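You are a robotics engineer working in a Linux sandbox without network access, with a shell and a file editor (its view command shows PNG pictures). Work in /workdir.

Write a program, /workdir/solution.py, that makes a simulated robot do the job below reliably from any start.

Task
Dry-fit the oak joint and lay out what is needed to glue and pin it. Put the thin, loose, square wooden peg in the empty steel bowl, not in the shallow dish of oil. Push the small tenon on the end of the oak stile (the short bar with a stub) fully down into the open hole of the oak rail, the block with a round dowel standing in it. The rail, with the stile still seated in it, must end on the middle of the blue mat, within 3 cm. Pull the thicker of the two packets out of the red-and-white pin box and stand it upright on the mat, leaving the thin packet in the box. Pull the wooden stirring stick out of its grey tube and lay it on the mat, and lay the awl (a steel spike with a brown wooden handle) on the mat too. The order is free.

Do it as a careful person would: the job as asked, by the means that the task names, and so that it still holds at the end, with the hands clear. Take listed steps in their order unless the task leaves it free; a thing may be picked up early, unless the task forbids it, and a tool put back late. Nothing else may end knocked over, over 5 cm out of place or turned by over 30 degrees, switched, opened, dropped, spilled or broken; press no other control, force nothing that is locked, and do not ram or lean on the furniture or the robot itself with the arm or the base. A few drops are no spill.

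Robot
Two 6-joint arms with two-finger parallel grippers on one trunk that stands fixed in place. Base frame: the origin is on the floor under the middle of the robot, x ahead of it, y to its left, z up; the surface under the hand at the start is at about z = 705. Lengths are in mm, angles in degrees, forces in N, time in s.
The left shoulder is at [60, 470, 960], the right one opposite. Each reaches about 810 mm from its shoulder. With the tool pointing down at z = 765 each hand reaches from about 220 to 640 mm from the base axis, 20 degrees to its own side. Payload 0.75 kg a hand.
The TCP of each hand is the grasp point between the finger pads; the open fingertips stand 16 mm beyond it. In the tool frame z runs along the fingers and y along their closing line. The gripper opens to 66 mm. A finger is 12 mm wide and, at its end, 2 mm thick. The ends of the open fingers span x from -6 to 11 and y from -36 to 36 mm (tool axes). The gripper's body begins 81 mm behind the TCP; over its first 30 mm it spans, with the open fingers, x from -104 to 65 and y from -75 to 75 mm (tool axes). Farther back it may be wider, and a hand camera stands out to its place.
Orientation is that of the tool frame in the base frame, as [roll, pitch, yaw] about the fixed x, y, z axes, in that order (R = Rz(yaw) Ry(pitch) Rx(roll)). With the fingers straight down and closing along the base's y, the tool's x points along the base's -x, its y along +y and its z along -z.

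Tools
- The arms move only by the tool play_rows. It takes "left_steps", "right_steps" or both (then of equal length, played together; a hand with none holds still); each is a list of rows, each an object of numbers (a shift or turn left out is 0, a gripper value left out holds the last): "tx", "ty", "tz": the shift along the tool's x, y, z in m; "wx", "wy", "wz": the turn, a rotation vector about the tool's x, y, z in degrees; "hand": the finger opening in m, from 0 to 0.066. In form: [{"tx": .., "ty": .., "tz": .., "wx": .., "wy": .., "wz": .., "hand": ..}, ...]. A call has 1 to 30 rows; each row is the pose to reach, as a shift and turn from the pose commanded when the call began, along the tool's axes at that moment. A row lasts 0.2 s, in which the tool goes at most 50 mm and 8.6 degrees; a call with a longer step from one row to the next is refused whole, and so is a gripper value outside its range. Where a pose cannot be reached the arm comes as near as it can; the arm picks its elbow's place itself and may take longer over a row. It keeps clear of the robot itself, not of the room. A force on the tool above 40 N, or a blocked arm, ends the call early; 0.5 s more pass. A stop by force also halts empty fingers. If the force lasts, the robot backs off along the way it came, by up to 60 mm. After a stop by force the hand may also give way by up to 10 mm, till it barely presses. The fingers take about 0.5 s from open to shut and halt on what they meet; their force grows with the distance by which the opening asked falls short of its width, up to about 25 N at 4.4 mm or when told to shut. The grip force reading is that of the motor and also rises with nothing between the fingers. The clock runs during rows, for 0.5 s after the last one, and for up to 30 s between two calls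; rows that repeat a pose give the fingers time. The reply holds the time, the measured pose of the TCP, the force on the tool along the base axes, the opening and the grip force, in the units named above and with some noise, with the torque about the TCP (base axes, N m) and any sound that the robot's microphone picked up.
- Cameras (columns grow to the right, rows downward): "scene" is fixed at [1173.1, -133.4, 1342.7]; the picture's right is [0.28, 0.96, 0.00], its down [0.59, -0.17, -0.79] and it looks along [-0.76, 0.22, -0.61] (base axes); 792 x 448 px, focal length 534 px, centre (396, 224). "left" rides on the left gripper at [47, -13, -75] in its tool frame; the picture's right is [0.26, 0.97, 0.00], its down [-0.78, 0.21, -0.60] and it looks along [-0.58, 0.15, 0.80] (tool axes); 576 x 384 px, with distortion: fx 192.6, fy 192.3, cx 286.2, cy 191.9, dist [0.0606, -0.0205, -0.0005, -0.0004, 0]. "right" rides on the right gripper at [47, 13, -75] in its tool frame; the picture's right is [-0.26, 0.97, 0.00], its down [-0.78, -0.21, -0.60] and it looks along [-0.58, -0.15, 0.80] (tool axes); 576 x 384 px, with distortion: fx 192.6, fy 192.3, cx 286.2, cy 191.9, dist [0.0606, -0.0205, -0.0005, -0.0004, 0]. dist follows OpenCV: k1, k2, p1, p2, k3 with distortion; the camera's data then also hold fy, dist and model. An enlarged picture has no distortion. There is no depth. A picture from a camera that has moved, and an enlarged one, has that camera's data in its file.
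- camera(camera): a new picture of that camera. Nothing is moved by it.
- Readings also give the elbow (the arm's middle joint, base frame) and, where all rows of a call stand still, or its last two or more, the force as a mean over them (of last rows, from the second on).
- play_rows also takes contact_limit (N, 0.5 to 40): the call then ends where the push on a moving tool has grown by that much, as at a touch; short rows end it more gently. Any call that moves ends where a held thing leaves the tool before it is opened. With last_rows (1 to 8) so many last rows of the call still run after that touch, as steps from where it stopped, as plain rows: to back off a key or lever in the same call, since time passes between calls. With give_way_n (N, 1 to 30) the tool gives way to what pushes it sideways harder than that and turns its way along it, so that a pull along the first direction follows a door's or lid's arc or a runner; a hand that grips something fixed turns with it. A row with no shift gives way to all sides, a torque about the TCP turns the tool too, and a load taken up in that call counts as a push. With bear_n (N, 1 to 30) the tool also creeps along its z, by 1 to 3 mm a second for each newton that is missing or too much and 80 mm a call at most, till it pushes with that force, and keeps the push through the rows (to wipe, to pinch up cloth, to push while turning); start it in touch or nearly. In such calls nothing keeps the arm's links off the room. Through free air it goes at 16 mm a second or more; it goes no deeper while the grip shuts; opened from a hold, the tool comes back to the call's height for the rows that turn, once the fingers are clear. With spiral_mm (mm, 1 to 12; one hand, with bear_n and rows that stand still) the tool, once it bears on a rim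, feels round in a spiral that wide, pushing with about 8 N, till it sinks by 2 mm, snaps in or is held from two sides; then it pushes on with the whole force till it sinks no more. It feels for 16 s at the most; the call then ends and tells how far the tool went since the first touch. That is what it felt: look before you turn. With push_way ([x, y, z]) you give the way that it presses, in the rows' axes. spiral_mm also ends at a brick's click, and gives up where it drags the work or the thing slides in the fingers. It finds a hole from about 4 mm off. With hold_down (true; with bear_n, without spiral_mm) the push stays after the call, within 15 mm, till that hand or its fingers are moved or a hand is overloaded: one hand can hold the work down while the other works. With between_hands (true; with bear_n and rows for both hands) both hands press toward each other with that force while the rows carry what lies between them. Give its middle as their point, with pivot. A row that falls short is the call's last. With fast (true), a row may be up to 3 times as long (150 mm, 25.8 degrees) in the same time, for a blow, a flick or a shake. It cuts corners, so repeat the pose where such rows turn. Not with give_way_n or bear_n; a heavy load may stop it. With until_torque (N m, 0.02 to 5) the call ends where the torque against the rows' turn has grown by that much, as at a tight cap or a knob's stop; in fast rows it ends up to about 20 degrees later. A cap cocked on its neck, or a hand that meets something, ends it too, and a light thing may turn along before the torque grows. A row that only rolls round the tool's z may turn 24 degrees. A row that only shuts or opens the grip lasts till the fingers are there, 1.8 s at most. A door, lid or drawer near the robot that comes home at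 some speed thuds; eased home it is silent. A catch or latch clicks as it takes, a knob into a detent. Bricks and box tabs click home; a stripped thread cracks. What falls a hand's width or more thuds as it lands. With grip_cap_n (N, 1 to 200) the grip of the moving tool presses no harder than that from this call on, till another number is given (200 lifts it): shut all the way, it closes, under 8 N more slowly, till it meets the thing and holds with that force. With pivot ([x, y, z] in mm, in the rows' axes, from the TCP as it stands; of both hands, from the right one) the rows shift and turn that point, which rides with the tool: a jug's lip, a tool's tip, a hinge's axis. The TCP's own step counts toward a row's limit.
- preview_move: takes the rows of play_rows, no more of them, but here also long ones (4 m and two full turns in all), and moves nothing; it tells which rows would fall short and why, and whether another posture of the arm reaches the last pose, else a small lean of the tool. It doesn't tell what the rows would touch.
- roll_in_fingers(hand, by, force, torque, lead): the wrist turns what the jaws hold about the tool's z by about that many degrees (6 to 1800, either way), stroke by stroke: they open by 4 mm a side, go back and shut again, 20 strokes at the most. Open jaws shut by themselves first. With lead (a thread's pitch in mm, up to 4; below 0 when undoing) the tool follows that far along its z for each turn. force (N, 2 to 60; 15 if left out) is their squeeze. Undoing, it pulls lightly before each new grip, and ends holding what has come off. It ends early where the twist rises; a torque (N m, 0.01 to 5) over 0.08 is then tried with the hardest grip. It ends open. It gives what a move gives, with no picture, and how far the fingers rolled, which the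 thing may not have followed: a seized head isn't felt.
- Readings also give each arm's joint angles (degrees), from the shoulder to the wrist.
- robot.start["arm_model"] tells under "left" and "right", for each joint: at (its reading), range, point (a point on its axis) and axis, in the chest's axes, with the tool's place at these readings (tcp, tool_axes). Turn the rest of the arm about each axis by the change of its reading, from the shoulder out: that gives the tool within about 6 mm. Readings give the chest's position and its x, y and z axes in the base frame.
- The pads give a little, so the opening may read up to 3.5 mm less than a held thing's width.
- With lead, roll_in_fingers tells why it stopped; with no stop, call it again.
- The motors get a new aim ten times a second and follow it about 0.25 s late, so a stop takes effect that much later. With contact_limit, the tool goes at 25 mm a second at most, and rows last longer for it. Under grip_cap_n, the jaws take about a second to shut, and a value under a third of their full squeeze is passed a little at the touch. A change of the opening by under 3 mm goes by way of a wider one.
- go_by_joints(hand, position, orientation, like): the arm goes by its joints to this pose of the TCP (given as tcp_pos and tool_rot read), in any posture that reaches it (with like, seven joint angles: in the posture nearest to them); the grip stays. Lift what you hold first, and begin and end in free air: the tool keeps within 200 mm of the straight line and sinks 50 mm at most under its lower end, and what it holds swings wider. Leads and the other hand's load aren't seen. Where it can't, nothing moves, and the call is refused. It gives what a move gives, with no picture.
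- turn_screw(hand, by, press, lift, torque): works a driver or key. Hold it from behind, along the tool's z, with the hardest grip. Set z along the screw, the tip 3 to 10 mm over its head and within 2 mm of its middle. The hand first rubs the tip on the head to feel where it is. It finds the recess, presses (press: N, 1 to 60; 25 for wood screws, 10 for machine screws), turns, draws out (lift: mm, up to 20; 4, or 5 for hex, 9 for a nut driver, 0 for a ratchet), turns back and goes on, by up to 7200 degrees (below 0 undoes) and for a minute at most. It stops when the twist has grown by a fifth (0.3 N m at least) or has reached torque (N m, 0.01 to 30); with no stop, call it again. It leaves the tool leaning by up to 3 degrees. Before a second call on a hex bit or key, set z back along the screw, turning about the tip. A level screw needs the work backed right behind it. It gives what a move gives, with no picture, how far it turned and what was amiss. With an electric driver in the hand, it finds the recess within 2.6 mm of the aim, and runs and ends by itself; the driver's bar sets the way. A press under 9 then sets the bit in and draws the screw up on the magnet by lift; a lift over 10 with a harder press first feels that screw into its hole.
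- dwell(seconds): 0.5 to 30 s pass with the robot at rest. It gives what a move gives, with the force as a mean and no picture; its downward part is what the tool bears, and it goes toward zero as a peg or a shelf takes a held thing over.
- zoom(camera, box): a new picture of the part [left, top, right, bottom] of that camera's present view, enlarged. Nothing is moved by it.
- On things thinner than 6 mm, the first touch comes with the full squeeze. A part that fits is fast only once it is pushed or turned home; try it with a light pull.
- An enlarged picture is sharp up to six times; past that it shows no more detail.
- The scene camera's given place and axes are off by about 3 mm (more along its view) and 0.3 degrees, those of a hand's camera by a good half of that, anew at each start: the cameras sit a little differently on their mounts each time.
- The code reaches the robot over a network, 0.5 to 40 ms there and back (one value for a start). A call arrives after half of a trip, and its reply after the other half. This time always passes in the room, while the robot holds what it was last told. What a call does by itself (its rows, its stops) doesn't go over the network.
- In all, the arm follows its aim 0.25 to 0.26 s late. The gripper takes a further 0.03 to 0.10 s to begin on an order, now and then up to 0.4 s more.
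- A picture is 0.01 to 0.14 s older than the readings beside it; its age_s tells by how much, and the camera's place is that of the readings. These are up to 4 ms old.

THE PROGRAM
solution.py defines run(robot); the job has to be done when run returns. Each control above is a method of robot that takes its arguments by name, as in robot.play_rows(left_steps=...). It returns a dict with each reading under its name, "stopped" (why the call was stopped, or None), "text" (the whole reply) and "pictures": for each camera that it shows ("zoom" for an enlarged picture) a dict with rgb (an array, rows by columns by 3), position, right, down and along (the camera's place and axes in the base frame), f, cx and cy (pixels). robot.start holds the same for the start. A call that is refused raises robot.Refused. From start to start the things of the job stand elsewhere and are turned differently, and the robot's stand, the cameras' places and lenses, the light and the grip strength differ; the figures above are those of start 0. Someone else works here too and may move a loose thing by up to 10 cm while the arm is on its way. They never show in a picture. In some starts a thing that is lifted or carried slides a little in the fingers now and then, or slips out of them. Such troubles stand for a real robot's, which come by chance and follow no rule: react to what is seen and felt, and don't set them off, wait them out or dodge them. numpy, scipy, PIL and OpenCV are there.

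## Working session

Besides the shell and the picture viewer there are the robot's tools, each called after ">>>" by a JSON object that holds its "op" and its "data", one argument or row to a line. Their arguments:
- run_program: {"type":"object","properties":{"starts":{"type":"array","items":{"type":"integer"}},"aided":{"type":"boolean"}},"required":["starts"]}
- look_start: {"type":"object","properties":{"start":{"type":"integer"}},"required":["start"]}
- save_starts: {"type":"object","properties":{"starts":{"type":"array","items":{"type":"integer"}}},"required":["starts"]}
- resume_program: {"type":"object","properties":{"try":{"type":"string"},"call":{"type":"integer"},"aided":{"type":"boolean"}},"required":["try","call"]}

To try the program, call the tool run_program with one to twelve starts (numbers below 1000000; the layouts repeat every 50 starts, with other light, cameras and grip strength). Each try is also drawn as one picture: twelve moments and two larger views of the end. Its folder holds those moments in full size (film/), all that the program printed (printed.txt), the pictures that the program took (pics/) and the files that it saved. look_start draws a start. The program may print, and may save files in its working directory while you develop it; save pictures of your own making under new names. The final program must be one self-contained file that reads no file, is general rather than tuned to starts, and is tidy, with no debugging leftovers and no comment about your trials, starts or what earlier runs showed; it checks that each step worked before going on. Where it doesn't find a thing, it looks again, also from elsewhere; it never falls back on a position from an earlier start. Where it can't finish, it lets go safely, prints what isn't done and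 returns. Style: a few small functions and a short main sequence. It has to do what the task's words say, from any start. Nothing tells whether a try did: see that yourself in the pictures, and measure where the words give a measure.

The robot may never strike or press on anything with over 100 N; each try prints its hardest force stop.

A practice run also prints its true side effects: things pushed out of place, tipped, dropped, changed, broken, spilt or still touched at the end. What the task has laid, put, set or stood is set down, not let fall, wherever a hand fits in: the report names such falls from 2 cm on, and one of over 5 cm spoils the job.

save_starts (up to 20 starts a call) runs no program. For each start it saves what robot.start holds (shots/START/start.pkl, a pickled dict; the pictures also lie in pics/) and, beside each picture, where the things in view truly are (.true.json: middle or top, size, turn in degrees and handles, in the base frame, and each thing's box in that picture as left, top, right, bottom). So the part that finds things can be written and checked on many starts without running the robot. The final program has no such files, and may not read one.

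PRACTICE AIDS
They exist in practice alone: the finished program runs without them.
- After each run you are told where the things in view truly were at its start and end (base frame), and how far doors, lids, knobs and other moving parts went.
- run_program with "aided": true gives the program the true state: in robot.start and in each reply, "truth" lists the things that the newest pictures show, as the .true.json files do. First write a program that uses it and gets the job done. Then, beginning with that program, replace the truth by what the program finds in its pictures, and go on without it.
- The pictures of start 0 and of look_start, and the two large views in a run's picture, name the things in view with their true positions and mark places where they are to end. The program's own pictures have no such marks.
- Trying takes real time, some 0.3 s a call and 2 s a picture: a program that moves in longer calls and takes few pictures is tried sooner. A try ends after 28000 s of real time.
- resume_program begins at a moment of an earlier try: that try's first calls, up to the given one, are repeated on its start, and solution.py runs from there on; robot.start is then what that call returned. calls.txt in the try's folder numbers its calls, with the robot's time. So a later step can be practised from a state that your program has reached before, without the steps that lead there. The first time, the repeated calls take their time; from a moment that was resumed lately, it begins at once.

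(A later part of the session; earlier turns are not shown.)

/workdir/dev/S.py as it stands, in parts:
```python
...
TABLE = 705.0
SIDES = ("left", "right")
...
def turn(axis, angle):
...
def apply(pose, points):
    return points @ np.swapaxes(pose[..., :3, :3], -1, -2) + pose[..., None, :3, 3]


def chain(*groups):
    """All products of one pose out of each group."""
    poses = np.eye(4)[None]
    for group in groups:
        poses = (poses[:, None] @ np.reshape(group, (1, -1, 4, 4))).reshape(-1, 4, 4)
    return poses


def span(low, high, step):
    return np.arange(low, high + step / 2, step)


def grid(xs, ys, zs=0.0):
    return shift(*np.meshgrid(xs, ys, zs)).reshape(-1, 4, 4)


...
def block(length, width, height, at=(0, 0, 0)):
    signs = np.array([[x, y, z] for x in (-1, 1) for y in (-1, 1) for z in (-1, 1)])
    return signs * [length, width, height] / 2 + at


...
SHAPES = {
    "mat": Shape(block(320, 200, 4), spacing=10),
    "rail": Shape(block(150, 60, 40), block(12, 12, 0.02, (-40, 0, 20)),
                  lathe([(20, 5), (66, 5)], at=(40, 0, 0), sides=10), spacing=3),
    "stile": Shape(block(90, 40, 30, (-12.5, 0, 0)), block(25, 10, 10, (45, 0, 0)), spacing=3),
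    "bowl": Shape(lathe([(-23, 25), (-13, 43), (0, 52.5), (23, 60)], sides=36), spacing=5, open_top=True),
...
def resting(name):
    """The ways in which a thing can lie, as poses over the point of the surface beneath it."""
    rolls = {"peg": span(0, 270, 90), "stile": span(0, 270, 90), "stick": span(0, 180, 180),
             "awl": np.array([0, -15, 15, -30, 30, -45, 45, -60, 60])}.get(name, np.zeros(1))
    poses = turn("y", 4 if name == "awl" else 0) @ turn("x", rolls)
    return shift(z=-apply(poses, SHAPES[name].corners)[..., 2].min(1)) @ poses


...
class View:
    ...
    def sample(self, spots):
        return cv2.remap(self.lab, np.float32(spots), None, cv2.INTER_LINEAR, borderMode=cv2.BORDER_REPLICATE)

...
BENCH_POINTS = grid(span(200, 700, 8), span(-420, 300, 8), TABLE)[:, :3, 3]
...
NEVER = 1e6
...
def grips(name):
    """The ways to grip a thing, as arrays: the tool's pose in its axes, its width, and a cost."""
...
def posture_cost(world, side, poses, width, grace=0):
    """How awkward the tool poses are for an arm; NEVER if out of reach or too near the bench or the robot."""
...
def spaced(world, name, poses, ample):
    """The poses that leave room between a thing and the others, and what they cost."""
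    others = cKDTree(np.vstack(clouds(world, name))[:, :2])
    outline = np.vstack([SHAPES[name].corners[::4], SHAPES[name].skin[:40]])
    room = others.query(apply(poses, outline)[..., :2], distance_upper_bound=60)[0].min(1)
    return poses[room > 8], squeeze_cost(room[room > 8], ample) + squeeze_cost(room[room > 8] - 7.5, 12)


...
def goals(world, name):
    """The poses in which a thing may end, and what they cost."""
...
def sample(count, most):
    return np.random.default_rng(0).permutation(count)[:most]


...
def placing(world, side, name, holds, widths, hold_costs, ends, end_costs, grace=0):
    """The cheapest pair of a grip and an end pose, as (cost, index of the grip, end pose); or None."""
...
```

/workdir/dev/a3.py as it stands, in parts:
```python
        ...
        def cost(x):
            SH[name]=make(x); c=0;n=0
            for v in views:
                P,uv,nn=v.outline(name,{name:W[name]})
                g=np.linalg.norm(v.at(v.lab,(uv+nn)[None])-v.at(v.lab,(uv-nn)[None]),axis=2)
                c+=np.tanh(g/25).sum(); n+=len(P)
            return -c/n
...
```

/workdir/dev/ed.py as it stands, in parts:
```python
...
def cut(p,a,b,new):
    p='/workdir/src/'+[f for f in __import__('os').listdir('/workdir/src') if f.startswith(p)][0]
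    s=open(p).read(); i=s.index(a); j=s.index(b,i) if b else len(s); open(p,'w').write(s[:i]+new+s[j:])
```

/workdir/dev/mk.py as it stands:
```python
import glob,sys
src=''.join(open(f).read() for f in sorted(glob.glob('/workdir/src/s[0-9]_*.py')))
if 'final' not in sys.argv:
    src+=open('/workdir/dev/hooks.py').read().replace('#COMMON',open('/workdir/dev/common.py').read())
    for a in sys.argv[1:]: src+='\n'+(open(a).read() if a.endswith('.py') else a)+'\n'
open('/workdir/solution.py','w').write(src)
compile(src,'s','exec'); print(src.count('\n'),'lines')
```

```bash
cd /workdir; cat src/s4*.py src/s5*.py
```

```text
# ---------------------------------------------------------------- moving an arm

ROW_KEYS = ("tx", "ty", "tz", "wx", "wy", "wz")
WIDE_OPEN, APPROACH = 66, 55
CRUISING_HEIGHT = TABLE + 150


def opening(width):
    return int(min(width + 16, WIDE_OPEN))


def leads(joints):
    """The joints stick, the more the farther the arm reaches: by how much an aim has to lead each, down and up."""
    upper, fore = np.sin(np.radians(np.cumsum(joints[1:3]) + [ELBOW_OFFSET, 0]))
    return np.array([[-0.17, -0.8 - 2.1 * upper - 0.65 * fore, -0.85, -0.12, -0.33, -0.12],
                     [0.17, 0.9 - 0.7 * upper - 0.8 * fore, 0.2, 0.12, 0.18, 0.12]])


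class Arm:
    """Moves one arm along joint paths, making up for the friction in its joints."""

    def __init__(self, world, side):
        self.world, self.side, self.aim, self.width = world, side, None, 0
        self.home = tool_pose((300, 470 if side == "left" else -470, 1040))

    @property
    def joints(self):
        return self.world.joints[self.side]

    @property
    def pose(self):
        return self.world.pose(self.side)

    def reset_aim(self):
        """Command the present pose outright, so that the next rows start from a known aim."""
        tool = self.world.tool[self.side]
        angles = Rotation.from_matrix(tool[:3, :3]).as_euler("xyz", degrees=True)
        self.aim = self.joints
        self.world.read(self.world.robot.go_by_joints(
            hand=self.side, position=tool[:3, 3].tolist(), orientation=angles.tolist()))

    def play(self, aims, gap=None, **options):
        """Command the joint angles, a row for each."""
        for first in range(0, len(aims), 20):
            batch = np.clip(aims[first:first + 20], -JOINT_STOP, JOINT_STOP)
            steps = between(forward(self.side, self.aim), forward(self.side, batch)) / [1000, 1000, 1000, 1, 1, 1]
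            rows = [dict(zip(ROW_KEYS, step), **({} if gap is None else {"hand": gap / 1000})) for step in steps.tolist()]
            reply = self.world.robot.play_rows(**{self.side + "_steps": rows}, **options)
            self.world.read(reply)
            self.aim = batch[-1]
            if reply["stopped"] or "out of reach" in reply["text"]:
                self.reset_aim()
            if reply["stopped"]:
                raise Setback(f"the {self.side} arm was stopped: {reply['stopped']}")

    def subdivide(self, path, pace):
        """Fill in a joint path, so that the tool goes at most pace mm and 6 degrees in a step."""
        dense = []
        for a, b in zip(path, path[1:]):
            poses = forward(self.side, np.linspace(a, b, 9))
            steps = between(poses[:-1], poses[1:]) * 8
            count = max(norm(steps[:, :3], axis=1).max() / pace, norm(steps[:, 3:], axis=1).max() / 6, abs(b - a).max() / 8)
            dense += list(np.linspace(a, b, int(count) + 2)[1:])
        return dense

    def follow(self, path, pace, gap=None):
        """Move the joints through the path, with each aim leading its joint by the friction."""
        here, lead, aims = self.joints, self.aim - self.joints, [self.aim]
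        for joints in self.subdivide([here, *path], pace):
            (low, high), fading = leads(joints), np.exp(-abs(joints - here) / 10)
            low, high = low + np.minimum(lead - low, 0) * fading, high + np.maximum(lead - high, 0) * fading
            here, lead = joints, np.clip(lead + [3, 8, 3, 3, 3, 3] * (joints - here), low, high)
            aims.append(joints + lead)
        self.play(self.subdivide(aims, 45), gap)

    def slide(self, pose, pace=10, gap=None):
        """Move the hand in a straight line."""
        step = between(self.pose, pose)
        shares = np.linspace(0, 1, int(norm(step) / pace) + 2)[1:, None]
        self.follow(self.world.readings_for(self.side, self.pose @ twist(shares * step)), 2 * pace, gap)

    def settle(self, pose, tolerance=1.2, rounds=4, gap=None):
        """Correct the aim until the readings put the hand at the pose."""
        for _ in range(rounds):
            if norm(between(self.pose, pose)) > tolerance:
                self.follow([self.world.readings_for(self.side, pose)], 10, gap)

    def slopes(self, point):
        """How far a point that rides with the hand moves for a degree of waist, shoulder and elbow."""
        moved = self.world.hand_at(self.side, self.joints + 0.01 * np.eye(6)[:3]) @ inv(self.pose)
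        return (apply(moved, point[None])[:, 0] - point).T * 100

    def nudge(self, degrees, rows=1):
        """Change the aims of waist, shoulder and elbow alone, so that the wrist stays stuck where it is."""
        self.play(np.linspace(self.aim, self.aim + np.r_[degrees, 0, 0, 0], rows + 1)[1:])

    def fingers(self, gap):
        self.play([self.aim] * 3, gap)
        return self.world.gap[self.side]

    def let_go(self, width):
        """Open the fingers and draw back."""
        self.fingers(opening(width))
        self.slide(self.pose @ shift(z=-APPROACH))
        self.fingers(WIDE_OPEN)

    def back_off(self):
        """Get clear of the things after a setback: upward with a load, else along the fingers."""
        self.has_lost()
        if self.pose[2, 3] < CRUISING_HEIGHT:
            self.slide(shift(z=40) @ self.pose if self.world.held(self.side) else self.pose @ shift(z=-40))

    def has_lost(self):
        """Tell whether the held thing has left the fingers, and forget its place if so."""
        name = self.world.held(self.side)
        if name and self.world.gap[self.side] < self.width - min(self.width / 2, 7):
            self.world.forget(name)
            return True
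        return False

    def travel(self, pose, gap=None):
        """Take the hand to the pose, over the top of what stands on the bench."""
        goal, room = self.world.readings_for(self.side, pose), Room(self.world, self.side)
        if leeway(goal) < -5:
            raise Setback(f"the {self.side} arm doesn't reach its goal")
        best = max(self.routes(goal, room), key=lambda route: room.along(self.subdivide(route, 25)))
        if room.along(self.subdivide(best, 25)) < -3:
            raise Setback(f"the {self.side} arm has no free way")
        self.follow(best[1:], 30, gap)

    def routes(self, goal, room):
        """Joint paths from here to the goal, the more direct ones first."""
        start, end = forward(self.side, self.joints), forward(self.side, goal)
        if norm(between(start, end) * [1, 1, 1, 2, 2, 2]) < 100:
            yield [self.joints, goal]
        for height, inward in product(CRUISING_HEIGHT + span(0, 140, 70), (0, 0.5, -0.5)):
            tops = []
            for pose in (start, end):
                rise, toward = max(height - room.lowest(pose), 0), (shoulder(self.side) - pose[:3, 3])[:2]
                tops.append(backward(self.side, shift(*toward / norm(toward) * inward * rise, rise) @ pose))
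            if leeway(np.array(tops)).min() > min(0, leeway(self.joints), leeway(goal)) - 1:
                yield [self.joints, *tops, goal]
        yield [self.joints, goal]

    def park(self):
        if norm(between(self.pose, self.home)) > 60:
            self.travel(self.home)
            self.reset_aim()


class Room:
    """What one hand, and the thing in it, has to keep clear of."""

    def __init__(self, world, side):
        self.world, self.side = world, side
        carried = [name for name in world.things if world.holder(name) == side]
        self.load = [(hand_shape(round(world.gap[side])), np.eye(4))]
        self.load += [(SHAPES[name], inv(world.pose(side)) @ world.pose(name)) for name in carried]
        others = world.bodies("mat", *carried) + world.arm_bodies(SIDES[side == "left"]) + [(BEAM, BEAM_POSE)]
        self.points = np.vstack([apply(pose, shape.points[::2]) for shape, pose in others])

    def lowest(self, hand):
        return min(apply(hand @ pose, shape.corners)[:, 2].min() for shape, pose in self.load)

    def clearance(self, joints):
        hand = self.world.hand_at(self.side, joints)
        bodies = [(shape, hand @ pose) for shape, pose in self.load] + [(LINK, links(self.side, joints)[1])]
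        return min(self.lowest(hand) - TABLE, *(shape.distance(apply(inv(pose), self.points)) for shape, pose in bodies))

    def along(self, path):
        """The least clearance on a path, up to an ample 25 mm; less is needed near its ends."""
        ends = np.minimum(np.arange(len(path)) + 1, np.arange(len(path))[::-1])
        rooms = np.array([self.clearance(joints) for joints in path])
        return np.minimum(rooms + np.maximum(20 - 5 * ends, 0) * (rooms > 0), 25).min()


# ---------------------------------------------------------------- choosing grips and places

NEVER = 1e6
STRAINED_ELBOW = 51  # stretched farther with the heavy packet, the arm's friction reads like a collision
# For each thing: (points to grip, turns that put the closing line along y and the hand over z,
# width there, how far the fingertips go past the point, extra cost).
HOLDS = {
    "peg": [([(x, 0, 0) for x in (0, -10, 10)], turn("x", span(0, 270, 90)), 10, (2,), 0)],
    "rail": [([(x, 0, 6) for x in (0, -10, 10)], [np.eye(4)], 60, (16, 10), 0),
             ([(40, 0, 45)], [turn("z", 90)], 10, (12,), 30)],
    "stile": [([(x, 0, 0) for x in (-12, -25, -38)], turn("x", [0, 180]), 40, (11, 7), 0),
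              ([(x, 0, 0) for x in (-12, -25, -38)], turn("x", [90, 270]), 30, (15, 7), 0)],
    "packet": [([(x, 0, 36) for x in span(-36, 36, 6)], [np.eye(4)], 44, (5,), 0),
               ([(x, 0, 25) for x in span(-24, 24, 12)], [np.eye(4)], 44, (12,), 0)],
    "stick": [([(x, 0, 0) for x in (0, -30, 30, -55, 55, -75, 75)], turn("x", [0, 180]), 16, (9, 5, 2), 0)],
    "awl": [([(x, 0, 0) for x in (-35, -45)], turn("x", span(-30, 30, 7.5)), 37, (13, 9, 6), 0),
            ([(7, 0, 0)], turn("x", span(-48, 48, 8)), 15, (9, 6, 4), 6),
            ([(x, 0, 0) for x in (22, 45)], turn("x", span(-45, 45, 7.5)), 5, (7, 4), 12)],
}
BALANCE = {"peg": (0, 0.02), "rail": (0, 0.15), "stile": (-12, 0.03), "packet": (0, 0.15),
           "stick": (0, 0.02), "awl": (-35, 0.03)}


@lru_cache(maxsize=None)
def grips(name):
    """The ways to grip a thing, as arrays: the tool's pose in its axes, its width, and a cost."""
    found, (balance, lever) = [], BALANCE[name]
    for points, turns, width, depths, extra in HOLDS[name]:
        for point, axes, yaw, lean, depth in product(points, turns, (0, 180), span(-60, 60, 7.5), depths):
            past = (depth - 7 * abs(np.sin(np.radians(lean)))) / np.cos(np.radians(lean))
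            pose = shift(*point) @ axes @ tool_pose((0, 0, 0), yaw, lean) @ shift(-4, 0, past - 17)
            room = hand_shape(WIDE_OPEN + 4).distance(apply(inv(pose), SHAPES[name].points[::3]))
            if room > 3:
                found.append((pose, width, extra + lever * abs(point[0] - balance) + 4 * (1 - depth / depths[0])))
    return [np.array(column) for column in zip(*found)]


def squeeze_cost(room, ample, grace=0):
    """Nothing for ample room, more as it gets tight, and NEVER for a touch deeper than the grace."""
    return np.where(room + grace < 0.5, NEVER, 5 * np.maximum(1 - room / ample, 0) ** 2 + 4 * np.maximum(-room, 0))


def posture_cost(world, side, poses, width, grace=0):
    """How awkward the tool poses are for an arm; NEVER if out of reach or too near the bench or the robot."""
    joints = world.readings_for(side, poses)
    room = leeway(joints)
    cost = np.where(room + grace < 2, NEVER, 20 / (np.maximum(room, 0) + 2) + 6 * np.maximum(-room, 0))
    cost += 6 * (1 + poses[..., 2, 2]) + (joints[..., 3] / 90) ** 2 + (joints[..., 5] / 120) ** 2
    shape, chosen = hand_shape(opening(width)), cost < NEVER
    points = np.vstack([shape.corners, shape.edge[::3]])
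    x, z = (poses[chosen][:, axis] @ np.c_[points, np.ones(len(points))].T for axis in (0, 2))
    cost[chosen] += squeeze_cost(np.maximum(x - 170, abs(z - 813) - 20).min(1) - 12, 20, 2 * grace)
    cost[chosen] += squeeze_cost(z[:, points[:, 2] < 0].min(1) - TABLE - 10, 15, 2 * grace)
    cost[chosen] += squeeze_cost(z.min(1) - world.height(poses[chosen][:, :3, 3]), 1, grace)
    return cost


def crowding(clouds, pose, width, grace=0):
    """How tight it is for the hand among the point clouds, on its way in and as the fingers close."""
    poses, shape = inv(pose @ shift(z=np.array([0, -20, -APPROACH]))), hand_shape(opening(width), opening(width) - width)
    near = [cloud for cloud in clouds if norm(cloud[::20] - pose[:3, 3], axis=1).min() < 260]
    return sum(squeeze_cost(shape.distance(apply(poses, cloud).reshape(-1, 3)), 10, grace) for cloud in near)


def clouds(world, name):
    """Points on each of the other things that stand on the bench."""
    return [apply(pose, shape.points[::2]) for shape, pose in world.bodies("mat", name, *filter(world.holder, SHAPES))]


def cheapest(costs, extra, count=1, limit=250):
    """The (total, index) pairs with the least sum of a known cost and a slowly computed extra one."""
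    best = []
    for index in np.argsort(costs)[:limit]:
        if costs[index] >= (best[-1][0] if len(best) == count else NEVER):
            break
        best = sorted(best + [(costs[index] + extra(index), index)])[:count]
    return [pair for pair in best if pair[0] < NEVER]


def shuffled(costs, whim):
    """The costs with some chance in them once whim is above zero, so that a second try differs from the first."""
    return costs + np.random.default_rng(whim).random(len(costs)) * 3 * min(whim, 3)


def spaced(world, name, poses, ample):
    """The poses that leave room between a thing and the others, and what they cost."""
    others = cKDTree(np.vstack(clouds(world, name))[:, :2])
    outline = np.vstack([SHAPES[name].corners[::4], SHAPES[name].skin[:40]])
    room = others.query(apply(poses, outline)[..., :2], distance_upper_bound=60)[0].min(1)
    return poses[room > 8], squeeze_cost(room[room > 8], ample) + squeeze_cost(room[room > 8] - 7.5, 12)


def mat_margin(world, name, poses):
    """How far inside the mat's edges a thing would lie."""
    corners = apply(inv(world.pose("mat")) @ poses, SHAPES[name].corners)
    return ([160, 100] - abs(corners[..., :2])).min((-1, -2))


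def seating_cost(world, rails):
    """For each pose of the rail, how hard it would be to bring the stile there, directly or by a stopover."""
    holds, widths, costs = grips("stile")
    some = (holds[:, 0, 2] > 0.4) & (widths == 40) & (costs < 0.5)
    best = np.full(len(rails), 100.0)
    for side in SIDES if "stile" in world.things else ():
        picks = posture_cost(world, side, world.pose("stile") @ holds[some], 40)
        picks = np.minimum(picks, np.where(holds[some, 0, 2] < 0.65, 20, NEVER))
        seats = posture_cost(world, side, chain(rails, SEATS, holds[some]), 40, -3).reshape(len(rails), -1, len(picks))
        best = np.minimum(best, (seats + picks).min((1, 2)))
    return best


def goals(world, name):
    """The poses in which a thing may end, and what they cost."""
    yaws = turn("z", span(0, 345, 15))
    if name == "stile":
        return world.pose("rail") @ SEATS, np.zeros(len(SEATS))
    if name == "peg":
        poses = chain(shift(*world.pose("bowl")[:2, 3], TABLE + 9), yaws, resting(name))
        return poses, np.zeros(len(poses))
    top = shift(*world.pose("mat")[:2, 3], TABLE + 4) @ turn("z", heading(world.pose("mat")))
    if name == "rail":
        poses, costs = spaced(world, name, chain(top, grid((-8, 0, 8), (-8, 0, 8)), yaws, resting(name)), 35)
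        return poses, costs + 0.3 * norm((poses - top)[:, :2, 3], axis=1) + seating_cost(world, poses)
    poses = chain(top, grid(span(-140, 140, 10), span(-80, 80, 10)), yaws)
    poses, costs = spaced(world, name, poses[mat_margin(world, name, poses) > (-3 if name == "stick" else 4)], 35)
    costs += 2 * squeeze_cost(mat_margin(world, name, poses) + 4, 20) + 4 - norm((poses - top)[:, :2, 3], axis=1) / 40
    drops = np.array([0, 4, 8] if name == "stick" else [0])
    rests = chain(shift(z=drops), resting(name))
    return chain(poses, rests), (costs[:, None] + np.repeat(drops / 4, len(resting(name)))).ravel()


def sample(count, most):
    return np.random.default_rng(0).permutation(count)[:most]


def stopovers(world, name):
    """Free places on the bench from which a thing can be taken to its goal, and what that would cost."""
    poses, costs = spaced(world, name, chain(grid(span(290, 530, 30), span(-300, 150, 30), TABLE), turn("z", span(0, 330, 30))), 60)
    footprint = apply(poses, block(*np.ptp(SHAPES[name].corners, axis=0) + 50))[..., :2]
    bare = cKDTree(BENCH_POINTS[world.bare, :2]).query(footprint)[0].max(1) < 14
    chosen = np.flatnonzero(bare)[np.argsort(costs[bare])[:500]]
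    rests, (ends, end_costs), (holds, widths, hold_costs) = resting(name), goals(world, name), grips(name)
    poses, some = chain(poses[chosen], rests[:1] if name == "awl" else rests), sample(len(ends), 200)
    onward = np.full(len(poses), 200.0)
    for side in SIDES:
        gap, tried = widths.max(), sample(len(holds), 400)
        last = (posture_cost(world, side, ends[some, None] @ holds[tried], gap) + end_costs[some, None]).min(0, initial=NEVER) + hold_costs[tried]
        best = np.argsort(last)[:min(60, (last < NEVER).sum())]
        if len(best):
            onward = np.minimum(onward, (posture_cost(world, side, poses[:, None] @ holds[tried[best]], gap) + last[best]).min(1))
    onward = np.repeat(onward.reshape(len(chosen), -1), len(rests) if name == "awl" else 1, axis=1)
    costs = (onward + costs[chosen, None]).ravel()
    poses = chain(poses, inv(rests[0]) @ rests) if name == "awl" else poses
    return poses, costs


def placing(world, side, name, holds, widths, hold_costs, ends, end_costs, grace=0):
    """The cheapest pair of a grip and an end pose, as (cost, index of the grip, end pose); or None."""
    some = sample(len(ends), 150000 // len(holds))
    hands = ends[some, None] @ holds
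    costs = posture_cost(world, side, hands, max(widths), grace) + end_costs[some, None] + hold_costs
    if name == "packet":
        costs += squeeze_cost(world.readings_for(side, hands)[..., 2] - STRAINED_ELBOW, 10, grace)
    others, hands = clouds(world, name), hands.reshape(-1, 4, 4)
    for cost, index in cheapest(costs.ravel(), lambda k: crowding(others, hands[k], widths[k % len(holds)], grace)):
        return cost, index % len(holds), ends[some[index // len(holds)]]


def picking(world, side, name, grace=0, whim=0):
    """The best grips that an arm can take on a thing where it is, as (cost, index) pairs."""
    holds, widths, costs = grips(name)
    hands, others = world.pose(name) @ holds, clouds(world, name)
    for width in np.unique(widths):
        no_way_in = posture_cost(world, side, hands @ shift(z=-APPROACH), width, 2.5 * grace) >= NEVER
        costs = costs + np.where(widths == width, posture_cost(world, side, hands, width, grace) + NEVER * no_way_in, 0)
    return cheapest(shuffled(costs, whim), lambda k: crowding(others, hands[k], widths[k], grace), 100, 500)


def choose_grip(world, name, whim=0):
    """The arm, the grip, the thing's width there and the grace needed, to take it to its goal or a stopover."""
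    holds, widths, _ = grips(name)
    for grace in (0, 2, 4):
        picks = {side: picking(world, side, name, grace, whim) for side in SIDES}
        for targets in (goals, stopovers):
            ends, plans = targets(world, name), []
            for side in (side for side in SIDES if picks[side]):
                costs, chosen = (np.array(column) for column in zip(*picks[side]))
                plan = placing(world, side, name, holds[chosen], widths[chosen], costs, *ends, grace)
                plans += [(plan[0], side, chosen[plan[1]])] if plan else []
            if plans:
                _, side, index = min(plans)
                return side, holds[index], widths[index], grace
    raise Setback(f"no arm can take the {name}")


def choose_place(world, side, name, width, whim=0):
    """Where to set down the held thing, whether that is its goal, and the grace needed."""
    hold = inv(world.pose(name)) @ world.pose(side)
    for grace, targets in product((1, 3), (goals, stopovers)):
        ends, costs = targets(world, name)
        plan = placing(world, side, name, hold[None], [width], 0, ends, shuffled(costs, whim), grace)
        if plan:
            return plan[2], targets is goals, grace
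    raise Setback(f"there is no place to set down the {name}")


def choose_spare_place(world, side, name, width):
    """A pose of the hand that lays the held thing on the bench, if need be swivelling it in the fingers."""
    swivels = span(-60, 60, 10)
    holds = inv(world.pose(name)) @ world.pose(side) @ shift(4, 0, 10) @ turn("y", swivels) @ shift(-4, 0, -10)
    plan = placing(world, side, name, holds, [width] * len(holds), abs(swivels), *stopovers(world, name), 3)
    if not plan:
        raise Setback(f"there is no place to put the {name} aside")
    return plan[2] @ holds[plan[1]]


def come_to_rest(world, name, pose):
    """Where a thing will lie that is let go at the pose."""
    if name in ("stick", "awl"):
        return shift(*pose[:2, 3], world.height(pose[None, :3, 3])[0]) @ turn("z", heading(pose)) @ resting(name)[0]
    return pose
```

```bash
cd /workdir; cat src/s6*.py; cat dev/hooks.py; cat dev/ed.py
```

```text
# ---------------------------------------------------------------- the work

ORDER = ("peg", "rail", "stile", "packet", "stick", "awl")
DESTINATION = {"peg": "bowl", "stile": "rail"}
LIFT = {"packet": 100, "stick": 135}
BENCH_PARTS = [block(330, 380, 130, (x, y, TABLE + 55)) for x in (370, 640) for y in (-170, 190)]
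LOOKOUTS = [("right", (340, -170, 1010)), ("left", (380, 170, 1030)), ("left", (540, 290, 1000)),
            ("right", (480, -220, 960)), ("right", (300, -60, 930)), ("left", (440, 120, 960))]
ATTEMPTS, ROUNDS, PECKS = 4, 3, 8


class Worker:
    """Looks for the things and moves them with both arms."""

    def __init__(self, robot):
        self.world, self.unseen, self.setbacks = World(robot), set(), dict.fromkeys(ORDER, 0)
        self.mishaps = Setback, robot.Refused
        self.arms = {side: Arm(self.world, side) for side in SIDES}
        for arm in self.arms.values():
            arm.reset_aim()

    def arm(self, side):
        """One arm to work with, after the other has got out of its way."""
        self.arms[SIDES[side == "left"]].park()
        return self.arms[side]

    def park(self):
        for arm in self.arms.values():
            arm.park()

    def survey(self, lookouts=0, names=()):
        """Look over the bench, from ever more places, until all things are known; check the named ones closely."""
        world, views = self.world, []
        self.park()
        for stage, lookout in enumerate([None, *LOOKOUTS]):
            if lookout is None:
                fresh = world.look(*(("scene", part) for part in BENCH_PARTS))
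            elif not world.held(lookout[0]):
                side, point = lookout
                self.arm(side).travel(tool_pose(point), WIDE_OPEN)
                fresh = world.look((side, None), (side, block(200, 300, 1, (point[0] + 60, point[1], TABLE))))
            views += fresh
            world.review(fresh, names)
            for name in world.missing():
                world.find(name, views, SURE if stage < lookouts else FOUND)
            if stage >= lookouts and self.unseen.issuperset(world.missing()):
                break
        self.unseen = set(world.missing())

    def need(self, *names):
        """Search for what has got lost; these things must be known."""
        self.unseen -= set(names)
        if not self.unseen.issuperset(self.world.missing()):
            self.survey()
        self.world.expect(*names)

    def watch(self, arm, names, wide=False):
        """Look closely at things, and see that they are where they are believed to be."""
        world, points = self.world, self.world.surroundings(*names)
        world.review(world.look(*[(arm.side, None)] * wide, ("scene", points), (arm.side, points)), names)
        world.expect(*names)

    def confirm(self, arm, name, hand, width, grace):
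        """See that a planned pose of the hand is still within reach and free."""
        if max(posture_cost(self.world, arm.side, hand[None], width, grace + 2.5)[0],
               crowding(clouds(self.world, name), hand, width, grace + 2.5)) >= NEVER:
            raise Setback(f"the hand no longer fits at the {name}")

    def pick_up(self, name):
        world = self.world
        side, hold, width, grace = choose_grip(world, name, self.setbacks[name])
        arm, planned = self.arm(side), world.pose(name) @ hold

        def aim(wide):
            self.watch(arm, [name], wide)
            if norm(between(planned, world.pose(name) @ hold) * [1, 1, 1, 2, 2, 2]) > 25:
                raise Setback(f"the {name} has moved")
            self.confirm(arm, name, world.pose(name) @ hold, width, grace)
            return world.pose(name) @ hold

        arm.travel(planned @ shift(z=-APPROACH), WIDE_OPEN)
        arm.slide(aim(True) @ shift(z=-28))
        hand = aim(False)
        arm.settle(hand @ shift(z=-28), gap=opening(width))
        self.grasp(arm, name, hand, width)
        world.put(name, arm.pose @ twist(between(arm.pose, hand) * [1, 0, 1, 0, 1, 0]) @ inv(hold), IN_FINGERS, side)
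        arm.width, axis = width, world.pose(name)[:3, 0]
        way = axis * np.sign(axis[2]) if abs(axis[2]) > 0.9 else np.array([0, 0, 1])
        arm.slide(shift(*way * LIFT.get(name, 50)) @ arm.pose)
        self.check_hold(arm, name)

    def grasp(self, arm, name, hand, width):
        """Shut the fingers on a thing, a little higher up if they catch something beside it too."""
        for rise in (0, 2.5, 5):
            arm.slide(shift(z=rise) @ hand, 5, opening(width))
            arm.settle(shift(z=rise) @ hand, 1.5, 2)
            if norm(between(arm.pose, hand)[:3]) > 10:
                break
            gap = arm.fingers(0)
            if width - min(width / 2, 7) < gap < width + 0.8:
                return
            arm.fingers(opening(width))
            if gap < width:
                break
        arm.let_go(width)
        raise Setback(f"the fingers missed the {name}")

    def check_hold(self, arm, name):
        """Make sure that the thing is still in the fingers, and see how it sits there."""
        if arm.has_lost():
            raise Setback(f"the {name} has slipped out of the fingers")
        self.watch(arm, [name])

    def hand_for(self, arm, name, pose, height=0):
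        """The pose of the hand that holds the thing so high over the pose."""
        return shift(z=height) @ pose @ inv(self.world.pose(name)) @ arm.pose

    def set_down(self, name):
        world, arm = self.world, self.arm(self.world.holder(name))
        pose, final, grace = choose_place(world, arm.side, name, arm.width, self.setbacks[name])
        base = DESTINATION.get(name, "mat")
        seating, planned = final and name == "stile", world.pose(base)
        arm.travel(self.hand_for(arm, name, pose, APPROACH))
        self.check_hold(arm, name)
        self.watch(arm, [base] if final else [name], wide=True)
        if final:
            moved = world.pose(base) @ inv(planned) if seating else shift(*(world.pose(base) - planned)[:2, 3])
            if norm((moved @ pose - pose)[:3, 3]) > 15:
                raise Setback(f"the {base} has moved")
            pose = moved @ pose
        self.confirm(arm, name, self.hand_for(arm, name, pose), arm.width, grace)
        if seating:
            pose = self.insert(arm, inv(world.pose(base)) @ pose)
        else:
            arm.slide(self.hand_for(arm, name, pose, 14))
            self.check_hold(arm, name)
            arm.slide(self.hand_for(arm, name, pose, -1), 4)
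            pose = come_to_rest(world, name, pose)
        nest = (IN_MORTISE if seating else LEANING, base) if final and name in DESTINATION else ()
        world.put(name, pose, *nest)
        arm.let_go(arm.width)
        self.watch(arm, [name])

    def insert(self, arm, seat):
        """Feed the tenon into the mortise by sight, trying again if it lands on the rim; push it home and tell its pose."""
        world = self.world

        def hand(height):
            return self.hand_for(arm, "stile", world.pose("rail") @ seat, height)

        for miss in range(PECKS):
            arm.slide(hand(TENON_LENGTH + 22))
            self.watch(arm, ["stile", "rail"])
            above = world.readings_for(arm.side, hand(TENON_LENGTH)) - [0, 0.9, 0, 0, 0, 0]
            arm.follow([above], 5)
            self.watch(arm, ["stile", "rail"])
            entered = self.peck(arm, 0.3 * miss * np.array([np.cos(2.4 * miss), np.sin(2.4 * miss), 0]))
            world.put("rail", world.pose("rail"))
            if entered:
                arm.slide(hand(-4), 4)
                self.watch(arm, ["stile", "rail"])
                return shift(z=max((world.pose("stile") - world.pose("rail") @ seat)[2, 3], 0)) @ world.pose("rail") @ seat
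        arm.slide(hand(TENON_LENGTH + 22))
        raise Setback("the tenon doesn't go into the mortise")

    def peck(self, arm, aside):
        """Line the tenon up with waist and elbow, lower it with the shoulder, and tell whether it went in."""
        def tip():
            return (self.world.pose("stile") @ shift(TENON_TIP))[:3, 3]

        mouth = (self.world.pose("rail") @ MORTISE)[:3, 3] + aside
        if norm(mouth - tip()) > 20:
            raise Setback("the tenon isn't over the mortise")
        for _ in range(30):
            slopes = arm.slopes(tip())
            way = mouth - tip()
            if norm(way - slopes[:, 1] * way[2] / slopes[2, 1]) < 0.5 or way[2] > -1:
                break
            arm.nudge(np.clip(0.7 * np.linalg.solve(slopes, way), -0.12, 0.12) * [1, 0, 1])
        arm.nudge([0, (way[2] - 2) / slopes[2, 1], 0], 6)
        arm.nudge(np.linalg.solve(slopes, [0, 0, -8]), 4)
        return tip()[2] < mouth[2] - 4.5

    def done(self, name):
        world = self.world
        base = DESTINATION.get(name, "mat")
        if name not in world.things or base not in world.things or world.holder(name):
            return False
        pose = inv(world.pose(base)) @ world.pose(name)
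        if name == "peg":
            return norm(pose[:2, 3]) < 35 and pose[2, 3] < 10
        if name == "stile":
            return pose[2, 0] < -0.98 and norm(pose[:2, 3] - MORTISE[:2, 3]) < 5 and pose[2, 3] < SEATS[0, 2, 3] + 2
        if name == "rail":
            return norm(pose[:2, 3]) < 22
        lowest = apply(pose, SHAPES[name].corners)[:, 2].min()
        return mat_margin(world, name, world.pose(name)) > -12 and lowest < 8 and (name != "packet" or pose[2, 2] > 0.98)

    def undone(self):
        return [name for name in ORDER if not self.done(name)]

    def put_aside(self, arm):
        """Lay what the hand holds on a free part of the bench."""
        name = self.world.held(arm.side)
        if name:
            hand = choose_spare_place(self.world, arm.side, name, arm.width)
            self.arm(arm.side).travel(shift(z=LIFT.get(name, APPROACH)) @ hand)
            arm.slide(hand, 5)
            self.world.forget(name)
            arm.let_go(arm.width)

    def attempt(self, step, *arguments):
        """Tell whether a step went through; if not, get the hands clear."""
        try:
            step(*arguments)
            return True
        except self.mishaps as reason:
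            print(reason)
        for arm in self.arms.values():
            with suppress(*self.mishaps):
                arm.back_off()
        return False

    def move(self, name):
        """Take a thing one step toward its goal."""
        self.need(name, DESTINATION.get(name, "mat"))
        if not self.done(name):
            (self.set_down if self.world.holder(name) else self.pick_up)(name)

    def bring(self, name):
        """Take a thing to its goal, trying again after each setback, and end with empty hands."""
        limit = self.setbacks[name] + ATTEMPTS
        for _ in range(4 * ATTEMPTS):
            if not self.done(name) and self.setbacks[name] < limit:
                self.setbacks[name] += not self.attempt(self.move, name)
        for arm in self.arms.values():
            any(self.attempt(self.put_aside, arm) for _ in range(ATTEMPTS))


def run(robot):
    worker = Worker(robot)
    worker.attempt(worker.survey, 2)
    for _ in range(ROUNDS):
        for name in ORDER:
            worker.bring(name)
        if worker.attempt(worker.survey, 0, ORDER) and not worker.undone():
            break
    worker.attempt(worker.park)
    if worker.undone():
        print("Not done:", ", ".join(worker.undone()))


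# ================= dev hooks
import time as _time, pickle as _pickle, traceback as _tb
np.set_printoptions(precision=1,suppress=True,linewidth=200)
#COMMON
class _Rec:
    def __init__(s,r): s.r=r; s.start=r.start; s.Refused=r.Refused; s.n=0; s.log=[]; s.truth={}; s.t=0; s.last=r.start; s.fresh={}; s.seen={}
    def __getattr__(s,k):
        def f(**kw):
            r=getattr(s.r,k)(**kw); s.n+=1
            if 'left_tcp_pos' in r: s.t=r.get('time',s.t); s.last=r
            s.fresh=truth_poses(r['truth']) if r.get('truth') else {}
            s.truth.update(s.fresh); s.seen[s.n]=s.fresh
            s.log.append((s.n,k,kw if k!='play_rows' else {a:(b[-1] if isinstance(b,list) else b) for a,b in kw.items()},{a:b if a!='pictures' else {c:dict(p,rgb=cv2.imencode('.png',p['rgb'])[1]) for c,p in b.items()} for a,b in r.items()}))
            return r
        return f
def _wrap(cls,name,after):
    old=getattr(cls,name) if cls else globals()[name]
    def new(*a,**k):
        t=_time.process_time(); r=old(*a,**k); after(r,_time.process_time()-t,*a,**k); return r
    setattr(cls,name,new) if cls else globals().__setitem__(name,new)
_F=[]
def _p(*a):
    if not _F: _F.append(open('dbg.txt','w'))
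    _print(f'[{_R.n} {_R.t:.0f}s]',*a,file=_F[0],flush=True)
_print=print
def print(*a):
    _p('PRINT',*a)
    if str(a[0]).startswith(('Not','calls','Trace')): _print(*a)
def _err(w,n):
    T=_R.fresh.get(n)
    if T is None or n not in w.things: return ''
    return str((w.pose(n)-T)[:3,3])
def _look(vs,t,w,*shots):
  for k,v in enumerate(vs):
    cam=v.camera; _R.fresh=_R.seen[_R.n-len(vs)+1+k]; _p('look',_R.n-len(vs)+1+k,cam,f'f{v.focal[0]:.0f} {t:.1f}s',' '.join(f'{n[:5]}:{a:.2f}/{b:.2f}{_err(w,n)}' for n,(a,b) in v.support.items() if b>.15))
    cv2.imwrite(f'o{_R.n-len(vs)+1+k:03d}_{cam}.jpg',draw(v,w,False)[...,::-1],[1,88])
  _R.fresh={a:b for k in range(len(vs)) for a,b in _R.seen[_R.n-len(vs)+1+k].items()}
_wrap(World,'look',_look)
_wrap(None,'best_pose',lambda r,t,n,*a:_p('  best',n,f'{r[0]:.2f}',r[1][:3,3],f'{heading(r[1]):.0f} {t:.1f}s',(r[1]-_R.truth[n])[:3,3] if n in _R.truth else ''))
_wrap(World,'track',lambda r,t,w,n,vs:_p('  track',n,'%.2f/%.2f'%w.check(n,vs),w.pose(n)[:3,3],_err(w,n),'inhand '+str(between(np.eye(4),inv(w.pose(n))@w.pose(w.holder(n)))) if w.holder(n) else '',f'{t:.1f}s'))
def _lean(T): return f'{T[:3,3]} lean {np.degrees(np.arccos(-T[2,2])):.0f} toward {np.degrees(np.arctan2(T[1,2],T[0,2])):.0f} x {heading(T):.0f}'
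_wrap(None,'choose_grip',lambda r,t,w,n,k:_p('GRIP',n,r[0],'w',r[2],'grace',r[3],_lean(w.pose(n)@r[1]),'q',w.readings_for(r[0],w.pose(n)@r[1]),'site',r[1][:3,3],f'{t:.1f}s'))
_wrap(None,'choose_place',lambda r,t,w,s,n,g,k:_p('PLACE',n,r[1],r[2],r[0][:3,3],f'{heading(r[0]):.0f}','hand',_lean(r[0]@inv(w.pose(n))@w.pose(s)),f'{t:.1f}s'))
def _mv(tag):
    def f(r,t,a,pose,*x,**k): _p('   ',tag,a.side,'miss',(a.pose-pose)[:3,3],between(a.pose,pose)[3:],'at',a.pose[:3,3],'lead',a.aim-a.joints,'F',_R.last[a.side+'_contact_force'],f'{t:.1f}s' if t>.5 else '')
    return f
for _n in('travel','slide','settle'): _wrap(Arm,_n,_mv(_n))
_wrap(Arm,'fingers',lambda r,t,a,g:_p('    fingers',g,'->',r))
def _ng(r,t,a,d,n=1):
    w=a.world; tip=(w.pose('stile')@shift(TENON_TIP))[:3,3]; way=(w.pose('rail')@MORTISE)[:3,3]-tip; s=a.slopes(tip)
    _p('      nudge',np.round(d,2).tolist(),'way',way,'cross',(way-s[:,1]*way[2]/s[2,1])[:2],'lead',(a.aim-a.joints)[:3].round(2).tolist(),'F',_R.last[a.side+'_contact_force'])
_wrap(Arm,'nudge',_ng)
_wrap(Worker,'peck',lambda r,t,*a:_p('PECK',r))
def _snap(w,tag):
    d={k:v for k,v in w.__dict__.items() if k not in('robot','first')}; _pickle.dump(d,open(f'w{_R.n:03d}_{tag}.pkl','wb'))
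_cg,_cp=choose_grip,choose_place
def choose_grip(w,n,k): _snap(w,'g'+n); return _cg(w,n,k)
def choose_place(w,s,n,g,k): _snap(w,'p'+n); return _cp(w,s,n,g,k)
_run=run
def run(robot):
    global _R
    _R=_Rec(robot); t=_time.process_time()
    try: _run(_R)
    except Exception: print(_tb.format_exc())
    _pickle.dump(_R.log,open('log.pkl','wb')); _pickle.dump(robot.start,open('start.pkl','wb'))
    print('calls',_R.n,'sim',_R.t,'cpu',round(_time.process_time()-t))
_al=World.align
def _align(w,v,d,e):
    c=w.covariance.trace(); p=v.pose.copy(); t=_time.process_time(); r=_al(w,v,d,e); t=_time.process_time()-t
    _p('  ALIGN',v.camera,between(p,v.pose),'wide' if d.any() else '','DOUBTED' if w.covariance.trace()>c+1 else '',f'{e:.2f}->{r:.2f} {t:.1f}s'); return r
World.align=_align
def sub(p,a,b,cnt=1):
    p='/workdir/src/'+[f for f in __import__('os').listdir('/workdir/src') if f.startswith(p)][0]
    s=open(p).read(); assert a in s,(p,a); open(p,'w').write(s.replace(a,b) if cnt==0 else s.replace(a,b,cnt))
def cut(p,a,b,new):
    p='/workdir/src/'+[f for f in __import__('os').listdir('/workdir/src') if f.startswith(p)][0]
    s=open(p).read(); i=s.index(a); j=s.index(b,i) if b else len(s); open(p,'w').write(s[:i]+new+s[j:])
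```

```bash
cd /workdir/dev; cat > e_tmp.py <<'EOF'
from ed import *
cut('s5','def stopovers(world, name):','def placing(','''def free_places(world, name):
    """Places on the bench, seen to be bare, where a thing would have room; and what they cost."""
    places = chain(grid(span(290, 530, 30), span(-300, 150, 30), TABLE), turn("z", span(0, 330, 30)))
    places, costs = spaced(world, name, places, 60)
    footprint = apply(places, block(*np.ptp(SHAPES[name].corners, axis=0) + 50))[..., :2]
    bare = cKDTree(BENCH_POINTS[world.bare, :2]).query(footprint)[0].max(1) < 14
    chosen = np.flatnonzero(bare)[np.argsort(costs[bare])[:500]]
    return places[chosen], costs[chosen]


def onward_cost(world, name, poses):
    """What it would cost to take a thing from each of the poses to its goal."""
    (ends, end_costs), (holds, widths, hold_costs) = goals(world, name), grips(name)
    some, tried, onward = sample(len(ends), 200), sample(len(holds), 400), np.full(len(poses), 200.0)
    for side in SIDES:
        last = posture_cost(world, side, ends[some, None] @ holds[tried], widths.max()) + end_costs[some, None]
        last = last.min(0, initial=NEVER) + hold_costs[tried]
        best = np.argsort(last)[:min(60, (last < NEVER).sum())]
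        if len(best):
            first = posture_cost(world, side, poses[:, None] @ holds[tried[best]], widths.max())
            onward = np.minimum(onward, (first + last[best]).min(1))
    return onward


def stopovers(world, name):
    """The poses in which a thing may be laid on the bench in between, and what they cost."""
    (places, costs), rests = free_places(world, name), resting(name)
    costs, kinds = np.outer(costs, np.ones(len(rests))), rests[:1] if name == "awl" else rests
    with suppress(Setback):
        costs += onward_cost(world, name, chain(places, kinds)).reshape(-1, len(kinds))
    return chain(places, rests), costs.ravel()


''')
EOF
python3 e_tmp.py; python3 mk.py; cat t_plan.py | head -60
```

```text
1584 lines
from tools import *
import sys
def lean(T): return f'lean {np.degrees(np.arccos(-T[2,2])):.0f}>{np.degrees(np.arctan2(T[1,2],T[0,2])):.0f}'
def setup(s):
    w=World(Fake(s)); T=start_truth(s)
    if 'box' not in T: T['box']=shift(10,260,35.5)@T['mat']@turn('z',90)
    for n in T: w.put(n,T[n])
    P=BENCH_POINTS; w.bare=(P[:,0]>T['mat'][0,3]-322)&(w.height(P)==TABLE)
    for side in SIDES: w.joints[side]=backward(side,Arm(w,side).home)
    return w
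if __name__=='__main__':
  for s in map(int,sys.argv[1:]):
    w=setup(s); t=time.time(); out=f'{s}: rail x {w.pose("rail")[0,3] if "rail" in w.things else 0}'
    for n in ORDER:
        if n not in w.things or DESTINATION.get(n,'mat') not in w.things: out+=f' {n} unseen'; continue
        out+=f'\n   {n}'
        for k in range(3):
            try:
                side,hold,width,gr=choose_grip(w,n); H=w.pose(n)@hold
                w.joints[side]=w.readings_for(side,H); w.put(n,w.pose(n),IN_FINGERS,side)
                pose,final,g2=choose_place(w,side,n,width)
                out+=f' | {"GRACE " if gr or g2>1 else ""}{side[0]} {lean(H)} {hold[:3,3].round()} -> {pose[:2,3].round()} y{heading(pose):.0f} {lean(pose@hold)}'
                w.put(n,pose@(inv(turn("x",np.degrees(np.arctan2(pose[2,1],pose[2,2])))) if n=='awl' else np.eye(4))); w.joints[side]=backward(side,Arm(w,side).home)
                if final: break
            except Setback as e: out+=f' **{e}**'; break
    print(out,f'{time.time()-t:.0f}s',flush=True)
```

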